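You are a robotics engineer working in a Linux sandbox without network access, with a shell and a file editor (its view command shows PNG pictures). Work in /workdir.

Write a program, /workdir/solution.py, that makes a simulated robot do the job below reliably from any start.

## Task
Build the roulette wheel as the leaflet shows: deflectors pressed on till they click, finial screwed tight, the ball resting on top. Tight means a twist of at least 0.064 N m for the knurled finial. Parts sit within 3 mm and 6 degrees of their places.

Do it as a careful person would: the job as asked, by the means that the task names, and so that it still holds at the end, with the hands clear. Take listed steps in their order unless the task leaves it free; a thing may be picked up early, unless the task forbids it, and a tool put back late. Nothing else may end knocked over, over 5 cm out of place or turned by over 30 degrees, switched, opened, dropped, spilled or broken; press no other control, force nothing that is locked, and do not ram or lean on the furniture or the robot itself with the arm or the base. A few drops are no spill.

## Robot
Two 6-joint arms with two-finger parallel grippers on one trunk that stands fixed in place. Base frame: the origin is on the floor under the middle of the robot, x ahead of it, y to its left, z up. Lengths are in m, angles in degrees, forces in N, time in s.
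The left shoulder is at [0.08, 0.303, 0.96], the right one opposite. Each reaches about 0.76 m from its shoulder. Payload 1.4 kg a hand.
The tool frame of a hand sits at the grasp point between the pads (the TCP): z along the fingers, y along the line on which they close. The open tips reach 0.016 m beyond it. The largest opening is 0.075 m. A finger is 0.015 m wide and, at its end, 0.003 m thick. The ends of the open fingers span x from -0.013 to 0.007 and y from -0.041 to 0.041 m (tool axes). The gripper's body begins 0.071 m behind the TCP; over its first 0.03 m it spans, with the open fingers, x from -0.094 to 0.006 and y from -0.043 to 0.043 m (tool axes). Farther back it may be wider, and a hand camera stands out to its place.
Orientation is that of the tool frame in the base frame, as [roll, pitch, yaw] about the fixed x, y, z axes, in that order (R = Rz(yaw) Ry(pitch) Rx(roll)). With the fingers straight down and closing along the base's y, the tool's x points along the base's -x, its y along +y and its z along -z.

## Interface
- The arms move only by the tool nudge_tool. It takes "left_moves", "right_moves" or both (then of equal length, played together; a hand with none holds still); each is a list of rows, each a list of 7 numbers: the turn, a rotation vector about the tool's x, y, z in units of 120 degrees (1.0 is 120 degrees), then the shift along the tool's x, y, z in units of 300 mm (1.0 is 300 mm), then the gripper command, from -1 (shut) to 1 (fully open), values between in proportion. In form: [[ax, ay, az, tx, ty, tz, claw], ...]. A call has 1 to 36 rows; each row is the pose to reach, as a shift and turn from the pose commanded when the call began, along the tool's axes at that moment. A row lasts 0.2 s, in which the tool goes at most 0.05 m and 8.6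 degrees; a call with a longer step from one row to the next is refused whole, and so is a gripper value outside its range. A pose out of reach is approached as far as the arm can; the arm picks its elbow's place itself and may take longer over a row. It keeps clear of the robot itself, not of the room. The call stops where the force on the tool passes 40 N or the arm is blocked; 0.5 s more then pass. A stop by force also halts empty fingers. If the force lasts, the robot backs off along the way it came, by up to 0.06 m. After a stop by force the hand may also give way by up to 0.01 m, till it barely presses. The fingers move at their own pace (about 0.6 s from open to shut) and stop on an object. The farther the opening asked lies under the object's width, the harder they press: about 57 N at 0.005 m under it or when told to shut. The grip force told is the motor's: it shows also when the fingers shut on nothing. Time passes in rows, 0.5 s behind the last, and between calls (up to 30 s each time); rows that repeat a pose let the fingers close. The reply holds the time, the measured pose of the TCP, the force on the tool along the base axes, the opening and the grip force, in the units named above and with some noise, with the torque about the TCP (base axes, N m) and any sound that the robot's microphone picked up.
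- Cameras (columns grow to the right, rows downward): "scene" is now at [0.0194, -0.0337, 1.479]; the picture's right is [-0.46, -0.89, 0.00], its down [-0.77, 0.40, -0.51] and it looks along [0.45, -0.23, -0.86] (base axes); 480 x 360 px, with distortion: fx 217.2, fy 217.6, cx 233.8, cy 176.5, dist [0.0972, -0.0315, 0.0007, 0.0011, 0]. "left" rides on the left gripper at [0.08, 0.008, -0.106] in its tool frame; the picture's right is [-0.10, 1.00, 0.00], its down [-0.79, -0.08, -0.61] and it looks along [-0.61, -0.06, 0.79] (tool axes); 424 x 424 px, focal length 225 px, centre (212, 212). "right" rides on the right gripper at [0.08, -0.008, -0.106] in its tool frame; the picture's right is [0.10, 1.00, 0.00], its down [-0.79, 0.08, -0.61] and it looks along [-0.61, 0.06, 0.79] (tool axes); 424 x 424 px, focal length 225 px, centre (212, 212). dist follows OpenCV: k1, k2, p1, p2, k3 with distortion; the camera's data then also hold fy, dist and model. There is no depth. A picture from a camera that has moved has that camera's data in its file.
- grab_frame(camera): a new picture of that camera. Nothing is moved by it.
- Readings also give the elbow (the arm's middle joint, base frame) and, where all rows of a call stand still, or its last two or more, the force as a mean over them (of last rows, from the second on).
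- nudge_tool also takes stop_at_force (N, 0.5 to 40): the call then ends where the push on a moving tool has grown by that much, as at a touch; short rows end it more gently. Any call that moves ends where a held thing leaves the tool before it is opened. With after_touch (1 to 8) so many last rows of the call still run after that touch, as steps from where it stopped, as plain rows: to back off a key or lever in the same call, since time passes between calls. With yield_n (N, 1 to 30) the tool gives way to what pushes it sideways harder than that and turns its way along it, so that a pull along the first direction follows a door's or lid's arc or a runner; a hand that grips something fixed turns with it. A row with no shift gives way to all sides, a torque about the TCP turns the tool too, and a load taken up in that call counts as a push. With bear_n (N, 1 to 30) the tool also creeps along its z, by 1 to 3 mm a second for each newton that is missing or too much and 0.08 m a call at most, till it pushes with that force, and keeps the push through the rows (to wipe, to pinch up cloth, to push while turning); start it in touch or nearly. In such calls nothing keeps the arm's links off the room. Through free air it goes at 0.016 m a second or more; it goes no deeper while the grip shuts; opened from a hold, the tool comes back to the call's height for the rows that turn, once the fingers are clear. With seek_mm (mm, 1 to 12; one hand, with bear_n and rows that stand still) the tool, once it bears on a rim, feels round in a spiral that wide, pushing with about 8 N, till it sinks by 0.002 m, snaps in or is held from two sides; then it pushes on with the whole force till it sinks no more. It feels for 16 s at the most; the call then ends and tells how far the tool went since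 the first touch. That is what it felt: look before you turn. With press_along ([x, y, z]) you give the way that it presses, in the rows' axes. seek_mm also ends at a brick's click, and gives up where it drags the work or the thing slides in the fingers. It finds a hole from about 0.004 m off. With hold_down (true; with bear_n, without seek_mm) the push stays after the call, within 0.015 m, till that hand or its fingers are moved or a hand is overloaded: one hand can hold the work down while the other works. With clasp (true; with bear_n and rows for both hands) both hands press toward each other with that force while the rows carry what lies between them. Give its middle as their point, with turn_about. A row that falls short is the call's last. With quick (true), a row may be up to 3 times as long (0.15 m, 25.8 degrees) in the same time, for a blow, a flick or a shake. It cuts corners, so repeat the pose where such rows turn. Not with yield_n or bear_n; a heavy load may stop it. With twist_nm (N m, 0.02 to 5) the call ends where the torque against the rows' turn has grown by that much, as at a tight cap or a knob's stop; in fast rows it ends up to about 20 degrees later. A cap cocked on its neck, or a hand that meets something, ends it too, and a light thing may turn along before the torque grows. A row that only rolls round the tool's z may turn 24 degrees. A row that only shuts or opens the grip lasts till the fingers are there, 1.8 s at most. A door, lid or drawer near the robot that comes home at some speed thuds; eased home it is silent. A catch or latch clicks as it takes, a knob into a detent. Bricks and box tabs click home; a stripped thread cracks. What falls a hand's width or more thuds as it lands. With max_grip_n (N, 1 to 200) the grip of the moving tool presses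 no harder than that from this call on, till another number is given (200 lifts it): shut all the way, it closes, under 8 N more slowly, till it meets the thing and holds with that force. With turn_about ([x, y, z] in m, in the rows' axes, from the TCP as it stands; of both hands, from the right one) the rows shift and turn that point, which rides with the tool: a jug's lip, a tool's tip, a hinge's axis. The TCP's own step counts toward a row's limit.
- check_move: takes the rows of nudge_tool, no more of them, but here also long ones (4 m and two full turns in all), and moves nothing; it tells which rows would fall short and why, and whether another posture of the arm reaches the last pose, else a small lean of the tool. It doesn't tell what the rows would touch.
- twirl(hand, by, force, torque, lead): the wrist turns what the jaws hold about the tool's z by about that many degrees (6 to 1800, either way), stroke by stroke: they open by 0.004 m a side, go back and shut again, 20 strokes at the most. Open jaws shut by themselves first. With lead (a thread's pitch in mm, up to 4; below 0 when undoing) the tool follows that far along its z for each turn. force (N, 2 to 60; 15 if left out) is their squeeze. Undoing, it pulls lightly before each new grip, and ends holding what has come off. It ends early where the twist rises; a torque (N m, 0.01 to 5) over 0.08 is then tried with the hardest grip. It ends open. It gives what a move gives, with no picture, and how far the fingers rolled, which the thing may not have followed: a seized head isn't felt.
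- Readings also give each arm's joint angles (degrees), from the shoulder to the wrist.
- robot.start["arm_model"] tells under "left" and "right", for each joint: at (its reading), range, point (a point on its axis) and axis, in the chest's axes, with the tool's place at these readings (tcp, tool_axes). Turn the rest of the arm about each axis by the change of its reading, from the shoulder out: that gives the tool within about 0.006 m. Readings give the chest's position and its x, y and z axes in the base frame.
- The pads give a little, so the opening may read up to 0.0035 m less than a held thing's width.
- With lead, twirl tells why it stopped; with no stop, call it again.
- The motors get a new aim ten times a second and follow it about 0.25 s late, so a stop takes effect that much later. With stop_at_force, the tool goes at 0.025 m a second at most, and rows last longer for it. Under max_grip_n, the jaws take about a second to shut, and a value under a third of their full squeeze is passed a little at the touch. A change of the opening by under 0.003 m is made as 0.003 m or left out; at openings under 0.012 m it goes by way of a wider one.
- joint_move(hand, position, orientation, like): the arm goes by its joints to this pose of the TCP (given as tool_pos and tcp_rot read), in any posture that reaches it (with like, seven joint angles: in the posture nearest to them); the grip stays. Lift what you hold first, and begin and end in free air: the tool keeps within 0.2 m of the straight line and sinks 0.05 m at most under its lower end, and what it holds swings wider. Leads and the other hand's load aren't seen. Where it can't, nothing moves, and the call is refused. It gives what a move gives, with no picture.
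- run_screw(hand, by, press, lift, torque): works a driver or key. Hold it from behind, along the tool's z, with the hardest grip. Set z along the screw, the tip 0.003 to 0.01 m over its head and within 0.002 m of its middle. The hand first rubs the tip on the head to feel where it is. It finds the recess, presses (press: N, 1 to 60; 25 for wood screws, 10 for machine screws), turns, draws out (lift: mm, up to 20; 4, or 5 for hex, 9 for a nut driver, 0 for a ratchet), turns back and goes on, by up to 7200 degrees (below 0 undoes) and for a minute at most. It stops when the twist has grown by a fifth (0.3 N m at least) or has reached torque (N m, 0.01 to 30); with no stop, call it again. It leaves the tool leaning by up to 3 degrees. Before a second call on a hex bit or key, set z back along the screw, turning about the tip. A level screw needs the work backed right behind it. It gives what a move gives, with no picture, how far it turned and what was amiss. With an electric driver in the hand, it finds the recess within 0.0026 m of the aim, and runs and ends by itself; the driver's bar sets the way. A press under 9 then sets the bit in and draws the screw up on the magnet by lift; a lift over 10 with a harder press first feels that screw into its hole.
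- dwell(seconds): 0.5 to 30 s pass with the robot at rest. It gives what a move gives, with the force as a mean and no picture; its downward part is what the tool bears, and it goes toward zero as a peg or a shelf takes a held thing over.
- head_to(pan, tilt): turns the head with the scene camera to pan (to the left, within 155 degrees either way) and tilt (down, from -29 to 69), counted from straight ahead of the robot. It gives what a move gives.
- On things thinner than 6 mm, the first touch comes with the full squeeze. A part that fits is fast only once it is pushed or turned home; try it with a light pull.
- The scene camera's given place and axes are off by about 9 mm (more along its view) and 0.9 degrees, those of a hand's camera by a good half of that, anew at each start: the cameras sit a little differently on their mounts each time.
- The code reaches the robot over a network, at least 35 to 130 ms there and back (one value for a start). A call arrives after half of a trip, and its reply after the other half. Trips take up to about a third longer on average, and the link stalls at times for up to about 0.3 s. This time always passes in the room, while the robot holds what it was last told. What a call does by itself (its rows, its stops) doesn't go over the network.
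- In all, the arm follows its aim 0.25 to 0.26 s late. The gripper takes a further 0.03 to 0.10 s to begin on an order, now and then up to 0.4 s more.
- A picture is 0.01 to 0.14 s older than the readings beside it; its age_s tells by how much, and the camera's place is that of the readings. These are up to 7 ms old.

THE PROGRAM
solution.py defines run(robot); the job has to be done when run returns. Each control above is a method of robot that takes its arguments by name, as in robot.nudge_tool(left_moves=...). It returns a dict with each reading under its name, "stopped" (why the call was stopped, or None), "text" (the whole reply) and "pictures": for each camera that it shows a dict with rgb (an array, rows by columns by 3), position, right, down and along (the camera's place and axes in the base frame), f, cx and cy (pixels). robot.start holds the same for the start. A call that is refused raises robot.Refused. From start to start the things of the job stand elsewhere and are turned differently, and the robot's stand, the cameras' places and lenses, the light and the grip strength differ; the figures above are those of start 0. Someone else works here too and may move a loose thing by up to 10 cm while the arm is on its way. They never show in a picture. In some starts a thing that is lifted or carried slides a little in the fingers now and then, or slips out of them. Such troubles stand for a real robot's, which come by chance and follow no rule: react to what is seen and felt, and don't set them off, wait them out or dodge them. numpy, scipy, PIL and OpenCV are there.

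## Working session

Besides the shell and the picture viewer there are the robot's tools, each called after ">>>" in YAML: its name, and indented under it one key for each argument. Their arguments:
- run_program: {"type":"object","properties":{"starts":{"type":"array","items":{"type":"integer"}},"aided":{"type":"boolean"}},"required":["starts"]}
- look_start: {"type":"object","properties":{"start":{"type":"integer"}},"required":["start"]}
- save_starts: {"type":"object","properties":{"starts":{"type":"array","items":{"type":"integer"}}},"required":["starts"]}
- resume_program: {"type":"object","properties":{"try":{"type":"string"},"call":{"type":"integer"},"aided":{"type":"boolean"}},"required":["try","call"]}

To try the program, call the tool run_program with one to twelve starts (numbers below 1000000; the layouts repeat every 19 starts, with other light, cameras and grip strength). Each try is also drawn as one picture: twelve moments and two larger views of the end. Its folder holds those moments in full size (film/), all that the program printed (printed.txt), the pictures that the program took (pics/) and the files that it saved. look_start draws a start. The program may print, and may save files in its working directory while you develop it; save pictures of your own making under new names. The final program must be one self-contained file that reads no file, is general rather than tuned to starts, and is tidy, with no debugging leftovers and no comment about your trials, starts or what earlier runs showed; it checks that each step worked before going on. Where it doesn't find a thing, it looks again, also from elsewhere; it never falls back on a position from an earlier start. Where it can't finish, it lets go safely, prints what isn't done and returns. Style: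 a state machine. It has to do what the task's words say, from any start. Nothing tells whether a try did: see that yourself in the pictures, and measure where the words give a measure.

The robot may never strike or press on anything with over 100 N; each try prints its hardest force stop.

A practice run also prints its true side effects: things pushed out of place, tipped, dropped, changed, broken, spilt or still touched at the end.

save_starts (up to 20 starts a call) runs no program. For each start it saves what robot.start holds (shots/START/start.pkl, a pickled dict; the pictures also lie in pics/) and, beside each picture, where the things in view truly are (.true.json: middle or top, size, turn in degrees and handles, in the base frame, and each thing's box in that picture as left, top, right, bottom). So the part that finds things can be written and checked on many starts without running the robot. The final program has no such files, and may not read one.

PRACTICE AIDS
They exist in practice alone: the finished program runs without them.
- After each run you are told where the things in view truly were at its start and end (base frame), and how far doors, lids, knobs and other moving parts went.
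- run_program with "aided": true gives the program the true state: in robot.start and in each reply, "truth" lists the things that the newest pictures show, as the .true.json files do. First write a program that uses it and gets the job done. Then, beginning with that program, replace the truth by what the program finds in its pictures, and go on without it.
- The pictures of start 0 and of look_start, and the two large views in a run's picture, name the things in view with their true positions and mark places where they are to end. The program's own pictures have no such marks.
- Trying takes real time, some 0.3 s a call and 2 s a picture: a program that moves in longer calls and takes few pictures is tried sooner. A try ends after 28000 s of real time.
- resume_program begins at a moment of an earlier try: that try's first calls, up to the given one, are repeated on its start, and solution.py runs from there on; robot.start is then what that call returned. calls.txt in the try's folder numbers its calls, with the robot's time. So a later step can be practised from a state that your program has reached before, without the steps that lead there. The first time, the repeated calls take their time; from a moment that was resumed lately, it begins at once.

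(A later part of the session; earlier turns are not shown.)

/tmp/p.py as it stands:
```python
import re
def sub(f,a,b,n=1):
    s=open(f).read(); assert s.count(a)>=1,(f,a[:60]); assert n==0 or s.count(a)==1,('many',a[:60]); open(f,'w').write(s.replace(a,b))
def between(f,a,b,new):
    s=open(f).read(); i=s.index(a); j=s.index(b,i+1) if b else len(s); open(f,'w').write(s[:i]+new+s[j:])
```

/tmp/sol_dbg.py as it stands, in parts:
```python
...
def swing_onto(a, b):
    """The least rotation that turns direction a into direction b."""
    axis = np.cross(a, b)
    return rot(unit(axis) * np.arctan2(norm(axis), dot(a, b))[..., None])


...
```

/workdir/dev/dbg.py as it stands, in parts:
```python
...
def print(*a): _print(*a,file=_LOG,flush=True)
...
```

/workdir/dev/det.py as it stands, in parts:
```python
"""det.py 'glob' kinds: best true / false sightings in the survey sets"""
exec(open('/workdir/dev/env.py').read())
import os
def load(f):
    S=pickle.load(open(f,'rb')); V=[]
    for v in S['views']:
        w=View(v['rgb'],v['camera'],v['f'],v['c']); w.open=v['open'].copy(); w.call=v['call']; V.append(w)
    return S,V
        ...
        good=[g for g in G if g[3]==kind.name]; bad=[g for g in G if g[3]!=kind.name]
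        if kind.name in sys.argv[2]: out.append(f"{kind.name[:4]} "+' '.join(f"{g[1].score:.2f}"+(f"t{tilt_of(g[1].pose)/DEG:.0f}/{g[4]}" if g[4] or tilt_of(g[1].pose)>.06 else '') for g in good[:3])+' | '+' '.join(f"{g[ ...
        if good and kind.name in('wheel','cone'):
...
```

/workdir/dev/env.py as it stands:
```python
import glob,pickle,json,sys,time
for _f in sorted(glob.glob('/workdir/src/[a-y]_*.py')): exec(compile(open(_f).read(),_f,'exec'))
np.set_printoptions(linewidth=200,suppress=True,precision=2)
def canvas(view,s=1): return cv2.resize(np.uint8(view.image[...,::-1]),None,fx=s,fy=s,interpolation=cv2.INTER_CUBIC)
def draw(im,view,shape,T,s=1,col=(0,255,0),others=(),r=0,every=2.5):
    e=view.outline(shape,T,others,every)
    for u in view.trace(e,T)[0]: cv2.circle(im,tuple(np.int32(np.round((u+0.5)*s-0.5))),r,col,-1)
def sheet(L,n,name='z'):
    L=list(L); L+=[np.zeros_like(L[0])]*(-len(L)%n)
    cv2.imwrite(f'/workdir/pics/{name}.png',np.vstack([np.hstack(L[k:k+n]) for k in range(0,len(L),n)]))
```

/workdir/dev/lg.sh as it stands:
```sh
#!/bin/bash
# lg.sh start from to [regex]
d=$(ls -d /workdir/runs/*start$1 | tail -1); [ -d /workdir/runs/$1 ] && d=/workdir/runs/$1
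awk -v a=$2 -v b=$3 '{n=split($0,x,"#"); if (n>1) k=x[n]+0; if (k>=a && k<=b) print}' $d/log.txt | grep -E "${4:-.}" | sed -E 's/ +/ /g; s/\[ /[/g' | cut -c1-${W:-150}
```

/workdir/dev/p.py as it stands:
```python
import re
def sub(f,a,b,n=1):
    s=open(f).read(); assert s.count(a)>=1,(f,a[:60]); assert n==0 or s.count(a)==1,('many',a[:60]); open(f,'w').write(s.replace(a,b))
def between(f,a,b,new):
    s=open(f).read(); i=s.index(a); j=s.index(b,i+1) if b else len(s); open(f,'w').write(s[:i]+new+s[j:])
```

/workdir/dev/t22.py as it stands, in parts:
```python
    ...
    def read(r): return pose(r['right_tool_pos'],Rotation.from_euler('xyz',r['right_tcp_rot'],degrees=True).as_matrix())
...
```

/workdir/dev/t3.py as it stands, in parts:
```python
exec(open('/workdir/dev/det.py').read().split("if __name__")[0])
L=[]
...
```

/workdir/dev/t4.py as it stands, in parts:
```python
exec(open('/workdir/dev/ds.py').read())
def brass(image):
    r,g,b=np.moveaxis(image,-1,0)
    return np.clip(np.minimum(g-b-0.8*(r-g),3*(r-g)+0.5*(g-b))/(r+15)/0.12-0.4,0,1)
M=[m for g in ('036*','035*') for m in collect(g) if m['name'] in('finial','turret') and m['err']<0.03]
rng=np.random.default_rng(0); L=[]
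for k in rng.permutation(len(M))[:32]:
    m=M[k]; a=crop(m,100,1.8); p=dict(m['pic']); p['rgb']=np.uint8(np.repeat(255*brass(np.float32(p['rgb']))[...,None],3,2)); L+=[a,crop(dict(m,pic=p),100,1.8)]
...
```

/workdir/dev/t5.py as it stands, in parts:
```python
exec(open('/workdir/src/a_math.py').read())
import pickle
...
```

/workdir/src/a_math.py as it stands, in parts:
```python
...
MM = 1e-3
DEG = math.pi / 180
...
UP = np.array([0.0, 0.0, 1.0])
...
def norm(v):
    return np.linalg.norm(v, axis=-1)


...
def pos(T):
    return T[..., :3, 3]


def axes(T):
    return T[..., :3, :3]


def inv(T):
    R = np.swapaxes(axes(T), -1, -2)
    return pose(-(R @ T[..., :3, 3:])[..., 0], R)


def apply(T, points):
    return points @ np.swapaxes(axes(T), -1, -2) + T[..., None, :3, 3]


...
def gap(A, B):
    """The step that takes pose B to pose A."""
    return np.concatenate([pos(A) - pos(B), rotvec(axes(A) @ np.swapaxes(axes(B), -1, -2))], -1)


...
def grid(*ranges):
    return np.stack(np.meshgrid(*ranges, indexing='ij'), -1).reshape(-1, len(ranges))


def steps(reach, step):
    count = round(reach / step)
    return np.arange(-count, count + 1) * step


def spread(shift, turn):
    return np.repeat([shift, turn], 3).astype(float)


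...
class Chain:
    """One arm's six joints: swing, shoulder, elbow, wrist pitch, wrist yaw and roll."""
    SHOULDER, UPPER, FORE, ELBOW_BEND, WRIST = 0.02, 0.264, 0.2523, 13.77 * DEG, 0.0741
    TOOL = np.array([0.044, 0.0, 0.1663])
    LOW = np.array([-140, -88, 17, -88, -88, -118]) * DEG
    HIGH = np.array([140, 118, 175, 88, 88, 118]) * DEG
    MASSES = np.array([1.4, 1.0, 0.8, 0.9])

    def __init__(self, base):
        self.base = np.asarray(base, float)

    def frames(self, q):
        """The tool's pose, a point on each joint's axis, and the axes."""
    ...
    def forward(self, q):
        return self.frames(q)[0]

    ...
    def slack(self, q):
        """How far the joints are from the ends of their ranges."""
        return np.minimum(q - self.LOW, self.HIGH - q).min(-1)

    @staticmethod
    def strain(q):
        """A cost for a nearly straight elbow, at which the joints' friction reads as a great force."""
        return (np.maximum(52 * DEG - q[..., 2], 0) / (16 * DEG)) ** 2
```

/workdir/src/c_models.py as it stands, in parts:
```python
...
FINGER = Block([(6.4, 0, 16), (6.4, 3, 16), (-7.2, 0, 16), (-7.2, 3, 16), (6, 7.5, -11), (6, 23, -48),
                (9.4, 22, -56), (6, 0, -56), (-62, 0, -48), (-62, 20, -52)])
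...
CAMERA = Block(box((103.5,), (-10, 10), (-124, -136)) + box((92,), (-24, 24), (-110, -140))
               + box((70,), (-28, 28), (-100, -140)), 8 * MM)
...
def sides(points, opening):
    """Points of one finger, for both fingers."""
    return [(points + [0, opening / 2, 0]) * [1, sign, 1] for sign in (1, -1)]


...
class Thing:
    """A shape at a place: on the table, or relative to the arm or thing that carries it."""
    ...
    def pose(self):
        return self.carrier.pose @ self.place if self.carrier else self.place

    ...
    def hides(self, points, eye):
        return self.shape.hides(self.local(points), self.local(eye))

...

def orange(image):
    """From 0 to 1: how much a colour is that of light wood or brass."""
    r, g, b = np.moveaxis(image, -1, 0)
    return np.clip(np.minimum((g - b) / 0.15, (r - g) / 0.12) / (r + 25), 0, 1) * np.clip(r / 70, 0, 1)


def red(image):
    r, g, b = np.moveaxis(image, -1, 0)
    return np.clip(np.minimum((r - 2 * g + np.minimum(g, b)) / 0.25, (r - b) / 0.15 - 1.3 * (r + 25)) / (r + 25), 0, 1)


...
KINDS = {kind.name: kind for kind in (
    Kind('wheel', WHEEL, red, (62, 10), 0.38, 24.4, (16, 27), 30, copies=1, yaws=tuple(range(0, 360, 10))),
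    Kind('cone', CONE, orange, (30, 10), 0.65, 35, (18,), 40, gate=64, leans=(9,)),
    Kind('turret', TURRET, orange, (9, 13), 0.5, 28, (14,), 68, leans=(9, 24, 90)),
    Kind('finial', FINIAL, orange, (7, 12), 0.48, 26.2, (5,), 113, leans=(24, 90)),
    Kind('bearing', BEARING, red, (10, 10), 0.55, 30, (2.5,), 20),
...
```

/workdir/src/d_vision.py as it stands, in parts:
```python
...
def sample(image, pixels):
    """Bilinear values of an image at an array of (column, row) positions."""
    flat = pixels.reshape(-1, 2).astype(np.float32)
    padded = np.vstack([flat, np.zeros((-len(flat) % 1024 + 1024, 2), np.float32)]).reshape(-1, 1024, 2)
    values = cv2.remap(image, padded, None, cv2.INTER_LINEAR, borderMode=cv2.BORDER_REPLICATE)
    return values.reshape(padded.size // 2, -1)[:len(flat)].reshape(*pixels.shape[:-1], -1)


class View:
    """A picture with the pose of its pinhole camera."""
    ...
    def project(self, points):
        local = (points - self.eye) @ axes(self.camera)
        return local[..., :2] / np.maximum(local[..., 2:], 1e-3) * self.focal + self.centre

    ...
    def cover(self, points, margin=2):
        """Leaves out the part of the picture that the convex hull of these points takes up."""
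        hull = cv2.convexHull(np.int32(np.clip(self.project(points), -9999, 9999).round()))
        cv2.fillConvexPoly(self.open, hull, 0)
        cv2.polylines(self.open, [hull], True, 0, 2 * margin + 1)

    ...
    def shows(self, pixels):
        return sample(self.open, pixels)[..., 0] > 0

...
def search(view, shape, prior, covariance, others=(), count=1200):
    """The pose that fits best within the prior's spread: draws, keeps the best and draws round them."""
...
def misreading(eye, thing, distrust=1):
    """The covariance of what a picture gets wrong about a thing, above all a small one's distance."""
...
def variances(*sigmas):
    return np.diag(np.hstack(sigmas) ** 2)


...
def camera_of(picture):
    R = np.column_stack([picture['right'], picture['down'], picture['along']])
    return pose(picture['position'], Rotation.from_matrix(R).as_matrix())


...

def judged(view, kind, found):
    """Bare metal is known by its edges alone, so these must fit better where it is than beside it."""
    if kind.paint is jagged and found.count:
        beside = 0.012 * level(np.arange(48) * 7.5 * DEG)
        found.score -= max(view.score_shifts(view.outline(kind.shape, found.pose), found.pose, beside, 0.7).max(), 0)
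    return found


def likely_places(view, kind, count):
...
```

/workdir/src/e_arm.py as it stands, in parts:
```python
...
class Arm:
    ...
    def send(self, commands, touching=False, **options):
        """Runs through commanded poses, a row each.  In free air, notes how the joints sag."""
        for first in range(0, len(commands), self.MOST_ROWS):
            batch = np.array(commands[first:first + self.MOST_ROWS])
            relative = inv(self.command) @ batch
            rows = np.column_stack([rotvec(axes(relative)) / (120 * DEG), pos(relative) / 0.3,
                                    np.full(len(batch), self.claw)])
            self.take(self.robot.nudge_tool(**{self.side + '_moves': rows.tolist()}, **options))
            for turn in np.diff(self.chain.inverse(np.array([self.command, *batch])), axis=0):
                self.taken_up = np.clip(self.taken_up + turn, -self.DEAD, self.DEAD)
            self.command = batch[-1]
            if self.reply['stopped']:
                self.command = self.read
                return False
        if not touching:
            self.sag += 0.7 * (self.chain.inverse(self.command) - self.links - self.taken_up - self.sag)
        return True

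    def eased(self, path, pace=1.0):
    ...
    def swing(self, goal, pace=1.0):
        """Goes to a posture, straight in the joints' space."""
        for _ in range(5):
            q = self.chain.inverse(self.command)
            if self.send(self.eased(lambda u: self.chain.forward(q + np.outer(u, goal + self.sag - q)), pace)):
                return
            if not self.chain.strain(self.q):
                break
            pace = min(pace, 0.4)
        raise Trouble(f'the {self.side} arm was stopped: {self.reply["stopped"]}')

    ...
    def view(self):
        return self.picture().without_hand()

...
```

View /workdir/pics/z.png

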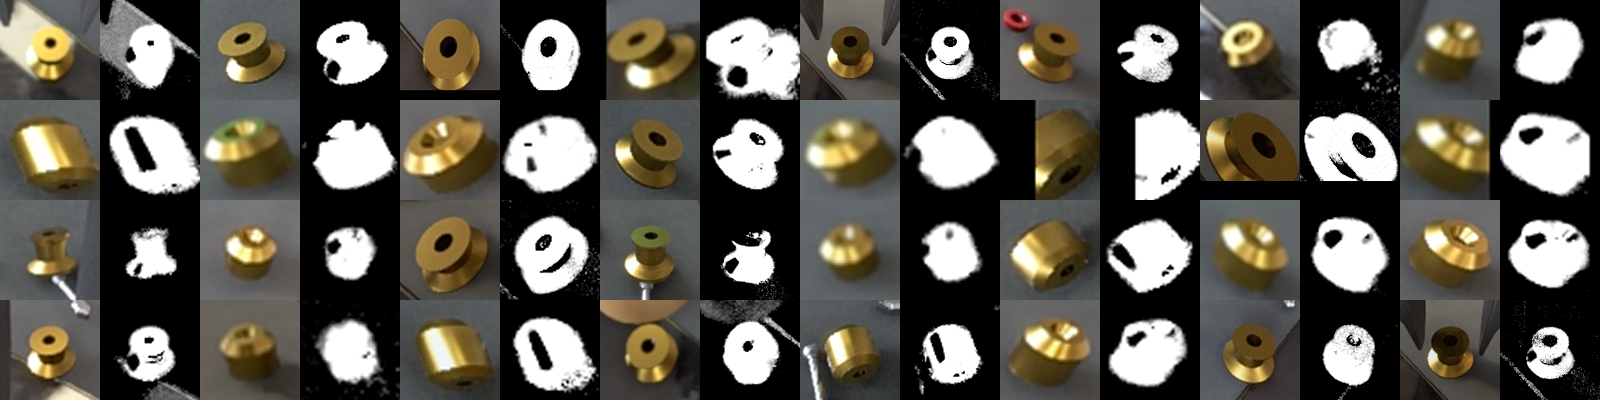

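```bash
cd /workdir; python3 - <<'E'
import sys; sys.path.insert(0,'/workdir/dev')
from p import *
sub('src/c_models.py','''def orange(image):
    """From 0 to 1: how much a colour is that of light wood or brass."""''','''def orange(image):
    """From 0 to 1: how much a colour is that of light wood."""''')
sub('src/c_models.py','''def red(image):''','''def brass(image):
    r, g, b = np.moveaxis(image, -1, 0)
    return np.clip(np.minimum(g - b - 0.8 * (r - g), 2 * (r - g) + g - b) / (r + 15) / 0.12 - 0.7, 0, 1)


def red(image):''')
sub('src/c_models.py',"TURRET, orange","TURRET, brass")
sub('src/c_models.py',"FINIAL, orange","FINIAL, brass")
sub('src/d_vision.py','''def judged(view, kind, found):''','''def overlap(view, kind, T):
    """How well a kind's colour fills its outline at this pose, and nothing else near it."""
    shape, eye = kind.shape, (view.eye - pos(T)) @ axes(T)
    screen = shape.reach * grid(steps(1.4, 0.1), steps(1.4, 0.1), [-1])
    screen = shape.centre + screen @ swing_onto(UP, eye - shape.centre).T
    screen = screen[view.shows(view.project(apply(T, screen)))]
    inside, paint = shape.hides(screen, eye), kind.paint(sample(view.image, view.project(apply(T, screen))))
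    return (inside * paint).sum() / max(np.maximum(inside, paint).sum(), 1)


def judged(view, kind, found):''')
sub('src/d_vision.py',"values.reshape(padded.size // 2, -1)[:len(flat)].reshape(*pixels.shape[:-1], -1)","values.reshape(padded.size // 2, -1)[:len(flat)].reshape(*pixels.shape[:-1], values.size // len(padded) // 1024)")
s=open('dev/det.py').read()
s=s.replace('f"{g[1].score:.2f}"+','f"{g[1].score:.2f}o{overlap(g[0],kind,g[1].pose):.2f}"+').replace('{g[3][:3]}{g[1].score:.2f}t','{g[3][:3]}{g[1].score:.2f}o{overlap(g[0],kind,g[1].pose):.2f}t').replace('good[:3]','good[:2]')
open('dev/det.py','w').write(s)
E
(OMP_NUM_THREADS=1 python3 dev/det.py '036*' turret,finial > /tmp/a.txt & OMP_NUM_THREADS=1 python3 dev/det.py '03[45]*' turret,finial >/tmp/b.txt; wait); cat /tmp/a.txt /tmp/b.txt
```

```text
036_start0   turr 1.11o0.71 1.11o0.72 | fin0.54o0.46t25 fin0.47o0.41t1 || fini 1.03o0.84 0.83o0.84 | tur0.85o0.56t32 tur0.77o0.57t14
036_start11  turr 0.93o0.77t21/20 0.77o0.76t20/20 | fin0.41o0.20t91 fin0.39o0.41t3 || fini 0.92o0.69 0.85o0.60 | tur0.51o0.56t1 tur0.44o0.61t22
036_start14  turr 1.25o0.75 1.03o0.66 | fin0.43o0.46t2 fin0.41o0.51t3 || fini 0.79o0.81 0.79o0.79 | tur0.86o0.52t30 tur0.75o0.54t13
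036_start15  turr 1.20o0.86 1.20o0.86 | fin0.49o0.43t22 fin0.38o0.45t0 || fini 0.62o0.80t89/90 0.47o0.77t1/90 | tur0.61o0.56t1 -0.57o0.49t93
036_start5   turr 0.89o0.68 0.67o0.66 | fin0.47o0.47t1 fin0.40o0.58t0 || fini 0.66o0.79 0.49o0.81t90/0 | tur0.88o0.50t28 tur0.50o0.52t30
036_start8   turr 0.39o0.83t29/28 0.39o0.83t29/28 | fin0.47o0.58t2 fin0.47o0.55t0 || fini 0.90o0.80 0.69o0.91 | tur0.37o0.42t91 tur0.34o0.56t87
034_start15  turr 1.18o0.87 1.18o0.87 | fin0.49o0.45t17 fin0.47o0.42t19 || fini 0.63o0.79t91/90 0.56o0.69t29/90 | tur0.76o0.60t11 tur0.76o0.57t10
035_start0   turr 1.20o0.78 1.16o0.68 | fin0.53o0.47t2 fin0.45o0.42t2 || fini 1.05o0.83 0.93o0.81 | tur0.85o0.53t31 tur0.63o0.53t16
035_start1   turr 1.08o0.73 1.07o0.73 | fin0.42o0.37t2 fin0.41o0.40t2 || fini 1.03o0.68 0.74o0.62t23/0 | tur0.67o0.48t13 tur0.52o0.62t1
035_start12  turr 1.02o0.50 0.94o0.43 | fin0.33o0.28t2 || fini 0.87o0.47 | tur0.74o0.41t12 tur0.63o0.42t29
035_start14  turr 1.12o0.76 0.92o0.61 | fin0.37o0.45t3 fin0.37o0.50t1 || fini 0.71o0.76 0.71o0.83 | tur0.93o0.56t28 tur0.68o0.53t16
035_start18  turr 1.32o0.73 1.29o0.74 | fin0.43o0.46t12 fin0.41o0.35t2 || fini 1.09o0.57 0.99o0.76 | tur0.94o0.54t27 tur0.82o0.54t30
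035_start5   turr 1.04o0.64 1.04o0.64 | fin0.51o0.63t24 fin0.49o0.54t1 || fini 0.78o0.86 0.71o0.86 | tur0.73o0.55t17 tur0.72o0.54t16
```

```bash
cd /workdir; python3 - <<'E'
import sys; sys.path.insert(0,'/workdir/dev')
from p import *
sub('src/c_models.py',"/ (r + 15) / 0.12 - 0.7, 0, 1)","/ (r + 15) / 0.22 - 0.25, 0, 1)")
sub('src/d_vision.py',"""    return (inside * paint).sum() / max(np.maximum(inside, paint).sum(), 1)""","""    if inside.all() or not inside.any():
        return 0.0
    painted = paint > (np.median(paint[inside]) + np.median(paint[~inside])) / 2
    return (inside & painted).sum() / (inside | painted).sum()""")
E
(OMP_NUM_THREADS=1 python3 dev/det.py '036*' turret,finial > /tmp/a.txt & OMP_NUM_THREADS=1 python3 dev/det.py '03[45]*' turret,finial >/tmp/b.txt; wait); cat /tmp/a.txt /tmp/b.txt
```

```text
036_start0   turr 1.11o0.78 1.11o0.78 | fin0.54o0.57t25 fin0.47o0.57t1 || fini 1.03o0.88 0.83o0.89 | tur0.85o0.58t32 tur0.76o0.57t16
036_start11  turr 0.93o0.82t21/20 0.77o0.77t20/20 | fin0.41o0.36t91 fin0.39o0.50t3 || fini 0.92o0.74 0.85o0.78 | tur0.52o0.56t32 tur0.51o0.58t1
036_start14  turr 1.25o0.83 1.03o0.82 | fin0.43o0.59t2 fin0.41o0.60t3 || fini 0.79o0.90 0.79o0.86 | tur0.86o0.51t30 tur0.75o0.59t13
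036_start15  turr 1.20o0.89 1.20o0.89 | fin0.49o0.53t22 fin0.38o0.50t0 || fini 0.62o0.83t89/90 0.47o0.78t1/90 | tur0.71o0.59t10 tur0.61o0.56t1
036_start5   turr 0.89o0.78 0.67o0.74 | fin0.47o0.56t1 fin0.40o0.63t0 || fini 0.66o0.81 0.51o0.84t90/0 | tur0.88o0.60t28 tur0.50o0.57t30
036_start8   turr 0.39o0.85t29/28 0.36o0.89t25/28 | fin0.48o0.64t2 fin0.47o0.57t0 || fini 0.90o0.83 0.69o0.93 | tur0.45o0.39t30 tur0.34o0.55t87
034_start15  turr 1.18o0.89 1.18o0.89 | fin0.49o0.55t17 fin0.47o0.51t19 || fini 0.63o0.82t91/90 0.56o0.76t29/90 | tur0.76o0.62t11 tur0.76o0.58t10
035_start0   turr 1.20o0.84 1.16o0.81 | fin0.54o0.54t2 fin0.45o0.52t2 || fini 1.05o0.86 0.93o0.86 | tur0.85o0.54t31 tur0.63o0.58t13
035_start1   turr 1.08o0.83 1.08o0.83 | fin0.42o0.50t2 fin0.41o0.54t2 || fini 1.03o0.85 0.74o0.81t23/0 | tur0.67o0.55t13 tur0.52o0.62t1
035_start12  turr 1.02o0.83 0.94o0.76 | fin0.33o0.39t2 || fini 0.88o0.55 | tur0.63o0.69t29 tur0.50o0.65t85
035_start14  turr 1.12o0.84 0.92o0.78 | fin0.39o0.54t1 fin0.37o0.57t3 || fini 0.71o0.87 0.71o0.89 | tur0.93o0.56t28 tur0.68o0.53t16
035_start18  turr 1.32o0.76 1.29o0.74 | fin0.44o0.59t18 fin0.41o0.50t2 || fini 1.09o0.68 0.99o0.81 | tur0.94o0.57t27 tur0.89o0.55t29
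035_start5   turr 1.04o0.70 1.04o0.70 | fin0.51o0.63t23 fin0.49o0.59t1 || fini 0.79o0.84 0.78o0.82 | tur0.73o0.56t17 tur0.72o0.56t16
```

```bash
cd /workdir; for s in 11 14; do grep -B3 "does not show" runs/036_start$s/log.txt | grep "^see" | sed -E 's/ +/ /g' | cut -c1-110; done; grep -h -A12 "STATE PICK" runs/036*/log.txt | grep "^see deflector" | awk '{printf "%s ",$3}'
```

```text
see deflector 0.21 96 2.71 [-0.19 0.26 0.32 -1.01 0.43 1.5 ] #233
see deflector 0.17 94 3.10 [-1.8 1.32 3.12 0.61 -0.16 -0.29] #239
see deflector 0.24 90 0.38 [-0.24 0.19 0.7 -0.03 -0.33 0.01] #109
see deflector 0.20 90 1.48 [ 0.11 -1.81 3.13 0.41 0.42 0.29] #117
see deflector 0.23 91 3.76 [ 0.87 0.54 -0.81 0.82 -1.07 -1.58] #203
0.36 0.47 0.44 0.45 0.34 0.41 0.45 0.39 0.48 0.53 0.36 0.37 0.37 0.41 0.50 0.59 0.40 0.46 0.43 0.46 0.47 0.52 0.37 0.38 0.27 0.33 0.41 0.43 0.40 0.36 0.23 0.47 0.44 0.44 0.23 0.25 0.21 0.35 0.17 0.30 0.33 0.49 0.54 0.41 0.48 0.49 0.38 0.48 0.28 0.39 0.39 0.44 0.24 0.42 0.52 0.39 0.20 0.38 0.53 0.42 0.58 0.60 0.51 0.49 0.29 0.30 0.29 0.30 0.23 0.26 0.40 0.49 0.45 0.51 0.42 0.40 0.43 0.41 0.31 0.40 0.28 0.44 0.53 0.39 0.44 0.52 0.49 0.56 0.55 0.60 0.44 0.47 0.40 0.39 0.45 0.62 0.75 0.74 0.48 0.61 0.57 0.60 0.37 0.44 0.42 0.54 0.37 0.25 0.23 0.32 0.47 0.29 0.37 0.45 0.54 0.53 0.56 0.54 0.40 0.37 0.33 0.36 0.53 0.40 0.51 0.49 0.62 0.52 0.48 0.52 0.56 0.00 0.00 0.00 0.52 0.65 0.74 0.60 
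```

```bash
cd /workdir; mkdir -p dev/bak/s036; cp src/*.py dev/bak/s036/; python3 - <<'E'
import sys; sys.path.insert(0,'/workdir/dev')
from p import *
# --- kinematics: the camera must keep off the shoulder
sub('src/a_math.py','''        """How far the joints are from the ends of their ranges."""
        return np.minimum(q - self.LOW, self.HIGH - q).min(-1)
''','''        """How far the joints are from the ends of their ranges, or from taking the camera to the shoulder."""
        room = norm(apply(self.forward(q), self.CAMERA[None])[..., 0, :] - self.base) - 0.125
        return np.minimum(np.minimum(q - self.LOW, self.HIGH - q).min(-1), room / 0.2)
''')
sub('src/a_math.py',"    TOOL = np.array([0.044, 0.0, 0.1663])\n","    TOOL, CAMERA = np.array([0.044, 0.0, 0.1663]), np.array([0.1, 0.0, -0.125])\n")
# --- rows that fall short end the call
sub('src/e_arm.py','''                self.command = self.read
                return False
''','''                self.command = self.read
                return False
            if 'out of reach' in self.reply['text']:
                self.command = self.chain.forward(self.links + self.taken_up + self.sag)
                return False
''')
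sub('src/e_arm.py','''                return
            if not self.chain.strain(self.q):
                break
''','''                return
            if not self.reply['stopped'] and abs(self.q - goal).max() < 3 * DEG:
                return
            if not self.chain.strain(self.q):
                break
''')
sub('src/e_arm.py','''was stopped: {self.reply["stopped"]}')''','''was stopped: {self.reply["stopped"] or "out of reach"}')''')
# --- vision
sub('src/d_vision.py','''    """Bare metal is known by its edges alone, so these must fit better where it is than beside it."""
''','''    """Bare metal is known by its edges alone, so these must fit better where it is than beside it.

    The brass parts have much the same edges, but differ in their outlines.
    """
    if kind.paint is brass and found.count:
        found.score += 2 * (overlap(view, kind, found.pose) - 0.75)
''')
sub('src/c_models.py',"(9, 13), 0.5, 28","(9, 13), 0.4, 28")
sub('src/c_models.py',"(7, 12), 0.48, 26.2","(7, 12), 0.4, 26.2")
E
grep -n "rests\|leans" src/*.py | cut -c1-140
```

```text
src/c_models.py:151:    leans: tuple = ()      # how else than flat it may lie, in degrees
src/c_models.py:167:    def rests(self, place, flat):
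src/c_models.py:170:        leaning = np.multiply(self.leans, DEG), np.arange(12) * 30 * DEG
src/c_models.py:180:    Kind('cone', CONE, orange, (30, 10), 0.65, 35, (18,), 40, gate=64, leans=(9,)),
src/c_models.py:181:    Kind('turret', TURRET, brass, (9, 13), 0.4, 28, (14,), 68, leans=(9, 24, 90)),
src/c_models.py:182:    Kind('finial', FINIAL, brass, (7, 12), 0.4, 26.2, (5,), 113, leans=(24, 90)),
src/c_models.py:186:    Kind('spacer', SPACER, white, (8, 12), 0.8, 22, (2.5,), 8, leans=(90,)),
src/d_vision.py:188:    """The covariance of a pose that rests flat on the table."""
src/d_vision.py:308:    """The best fit of a kind of part near a place, however it rests there."""
src/d_vision.py:324:        starts = sorted(map(coarse, kind.rests(place, flat)), key=lambda start: -start[0])
src/d_vision.py:328:    leaning = best(False) if kind.leans else flat
src/f_bench.py:312:        """Notes that a part lies on the table at about this pose; flat, unless it plainly leans."""
src/k_fitting.py:51:        The camera cannot tell how far off the part is, but where it rests on the top, that is known.
src/k_fitting.py:64:            trace('rests', self.offset(carry) / MM)
src/z_machine.py:50:        """Carries in their order of rank: to lay flat what leans, for the next step, to clear its way."""
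```

```bash
cd /workdir; cat > dev/t5.py <<'E'
exec(open('/workdir/dev/env.py').read())
import os,collections
R=collections.defaultdict(list)
for d in sorted(glob.glob('/workdir/runs/'+sys.argv[1])):
    start,log,marks=pickle.load(open(d+'/log.pkl','rb'))
    for call,name,cam,prior,found,score in marks:
        if score or name not in KINDS or not call: continue
        r=log[call-1][2]; side=log[call-1][1]['camera']; p=r['pictures'][side]; rr=[l[2] for l in log[:call] if side+'_tool_pos' in l[2]][-1]
        rd=pose(rr[side+'_tool_pos'],Rotation.from_euler('xyz',rr[side+'_tcp_rot'],degrees=True).as_matrix())
        hand=cam@inv(inv(rd)@camera_of(p))
        if norm(pos(hand)-pos(found))>0.05: continue
        v=View(p['rgb'],cam,p['f'],(p['cx']-.5,p['cy']-.5))
        for c in sides(FINGER.corners,rr[side+'_gripper_width']): v.cover(apply(hand,c))
        part=Thing(KINDS[name].shape,found); turn=np.kron(np.eye(2),axes(hand))
        firm=turn@variances(np.array([1.5,.4,.8])*MM,np.array([.4,.5,1.5])*DEG)@turn.T
        loose=firm+turn@variances(np.array([2,0,2])*MM,[0,10*DEG,0])@turn.T+variances([0,0,4*MM],[0]*3)
        F=[search(v,part.shape,found,pl+misreading(v.eye,part)) for pl in (firm,loose)]
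        R[name].append((F[1].score-F[0].score,F[0].score,d[-7:],call,(turn.T@gap(F[1].pose,found)/spread(MM,DEG))[[0,2,4]].round()))
for n,L in R.items():
    L.sort(key=lambda x:-x[0]); print(n,len(L),'score',np.percentile([l[1] for l in L],[0,10,50]).round(2),' '.join(f'{l[0]:.2f}@{l[2][-2:]}#{l[3]}{l[4]}' for l in L[:4]))
E
OMP_NUM_THREADS=1 python3 dev/t5.py '036*'
```

```text
deflector 90 score [0.12 0.44 0.6 ] 0.43@14#144[-6. -3. 19.] 0.32@14#154[-5. -7. 20.] 0.23@14#90[-2.  1. 16.] 0.21@t0#211[ -6.   4. -16.]
spacer 18 score [1.01 1.02 1.2 ] 0.04@t5#322[0. 0. 2.] 0.04@t8#413[-1.  1.  1.] 0.02@t5#314[ 0. -0.  1.] 0.01@t5#317[-0.  0.  1.]
bearing 15 score [0.75 0.77 0.85] 0.42@11#350[ -4. -10.  43.] 0.01@14#331[-2.  3. -2.] 0.00@t5#356[-1.  1. -0.] 0.00@11#355[ 2. -3.  1.]
wheel 11 score [0.75 0.76 0.84] 0.03@11#383[0. 1. 0.] 0.02@t0#358[-1.  4.  1.] 0.00@15#301[ 0. -0. -0.] 0.00@15#309[-0. -1. -0.]
cone 12 score [0.95 0.95 0.99] 0.01@14#413[-3.  5. -2.] 0.00@t5#462[-0.  0. -0.] 0.00@14#429[ 0. -0.  0.] 0.00@14#404[-3.  5. -2.]
turret 15 score [0.48 0.52 0.92] 0.28@t8#313[  0.  -6. -18.] 0.26@t8#319[ -0.  -6. -20.] 0.26@t8#301[ -0.  -6. -19.] 0.24@t8#307[ -0.  -6. -18.]
cross 9 score [0.62 0.65 0.7 ] 0.04@t5#548[-1.  2.  1.] 0.02@t5#544[-1.  2.  1.] 0.02@15#421[-3.  4. -0.] 0.00@t5#540[-1.  2.  0.]
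collar 9 score [0.61 0.62 0.77] 0.09@t5#586[ -2.   1. -29.] 0.03@15#448[ 1. -1.  2.] 0.01@14#568[-2.  3. -0.] 0.01@15#451[ 3. -2.  4.]
finial 10 score [0.16 0.63 0.74] 0.33@t5#696[-15. -16.  14.] 0.01@t5#618[0. 0. 0.] 0.01@14#614[-3.  3. -1.] 0.00@t5#632[-1.  2. -0.]
ball 3 score [0.3  0.34 0.48] 0.02@14#709[ 2. -3. -1.] 0.00@14#699[ 1. -1.  0.] -0.00@14#701[ 0. -0.  1.]
```

```bash
cd /workdir; python3 dev/ov.py 14 45 144:defl 144:defl@ 154:defl 90:defl; cp pics/z.png pics/z1.png;  python3 dev/ov.py 11 45 350:bear 350:bear@; cp pics/z.png pics/z2.png; python3 dev/ov.py 0 45 211:defl 211:defl@; python3 - <<'E'
import cv2,numpy as np
r=cv2.imread
cv2.imwrite('/workdir/pics/z.png',np.vstack([r('/workdir/pics/z1.png'),np.hstack([r('/workdir/pics/z2.png'),r('/workdir/pics/z.png')])]))
E
W=140 dev/lg.sh 14 136 162 'held|dab|grip'
```

```text
held 0.56 40 [0.84 -0.21 0.25 0. -2.48 1.64] #136
held 0.60 41 [1.26 -0.01 0.26 0.01 -1.05 0.3 ] #138
held 0.46 41 [1.23 -0.1 0.28 0.05 -0.93 0.84] #144
dab 0 [-0.01 1.6 6.24] [0. -0. 0.] [-0.9 -0.5 3. ] #144
held 0.60 41 [1.15 -0.06 0.25 0.03 -1.49 0.95] #154
dab 1 [0.55 -0.03 4.81] [0. -0. 0.] [-1.1 0.1 1.7] #154
```

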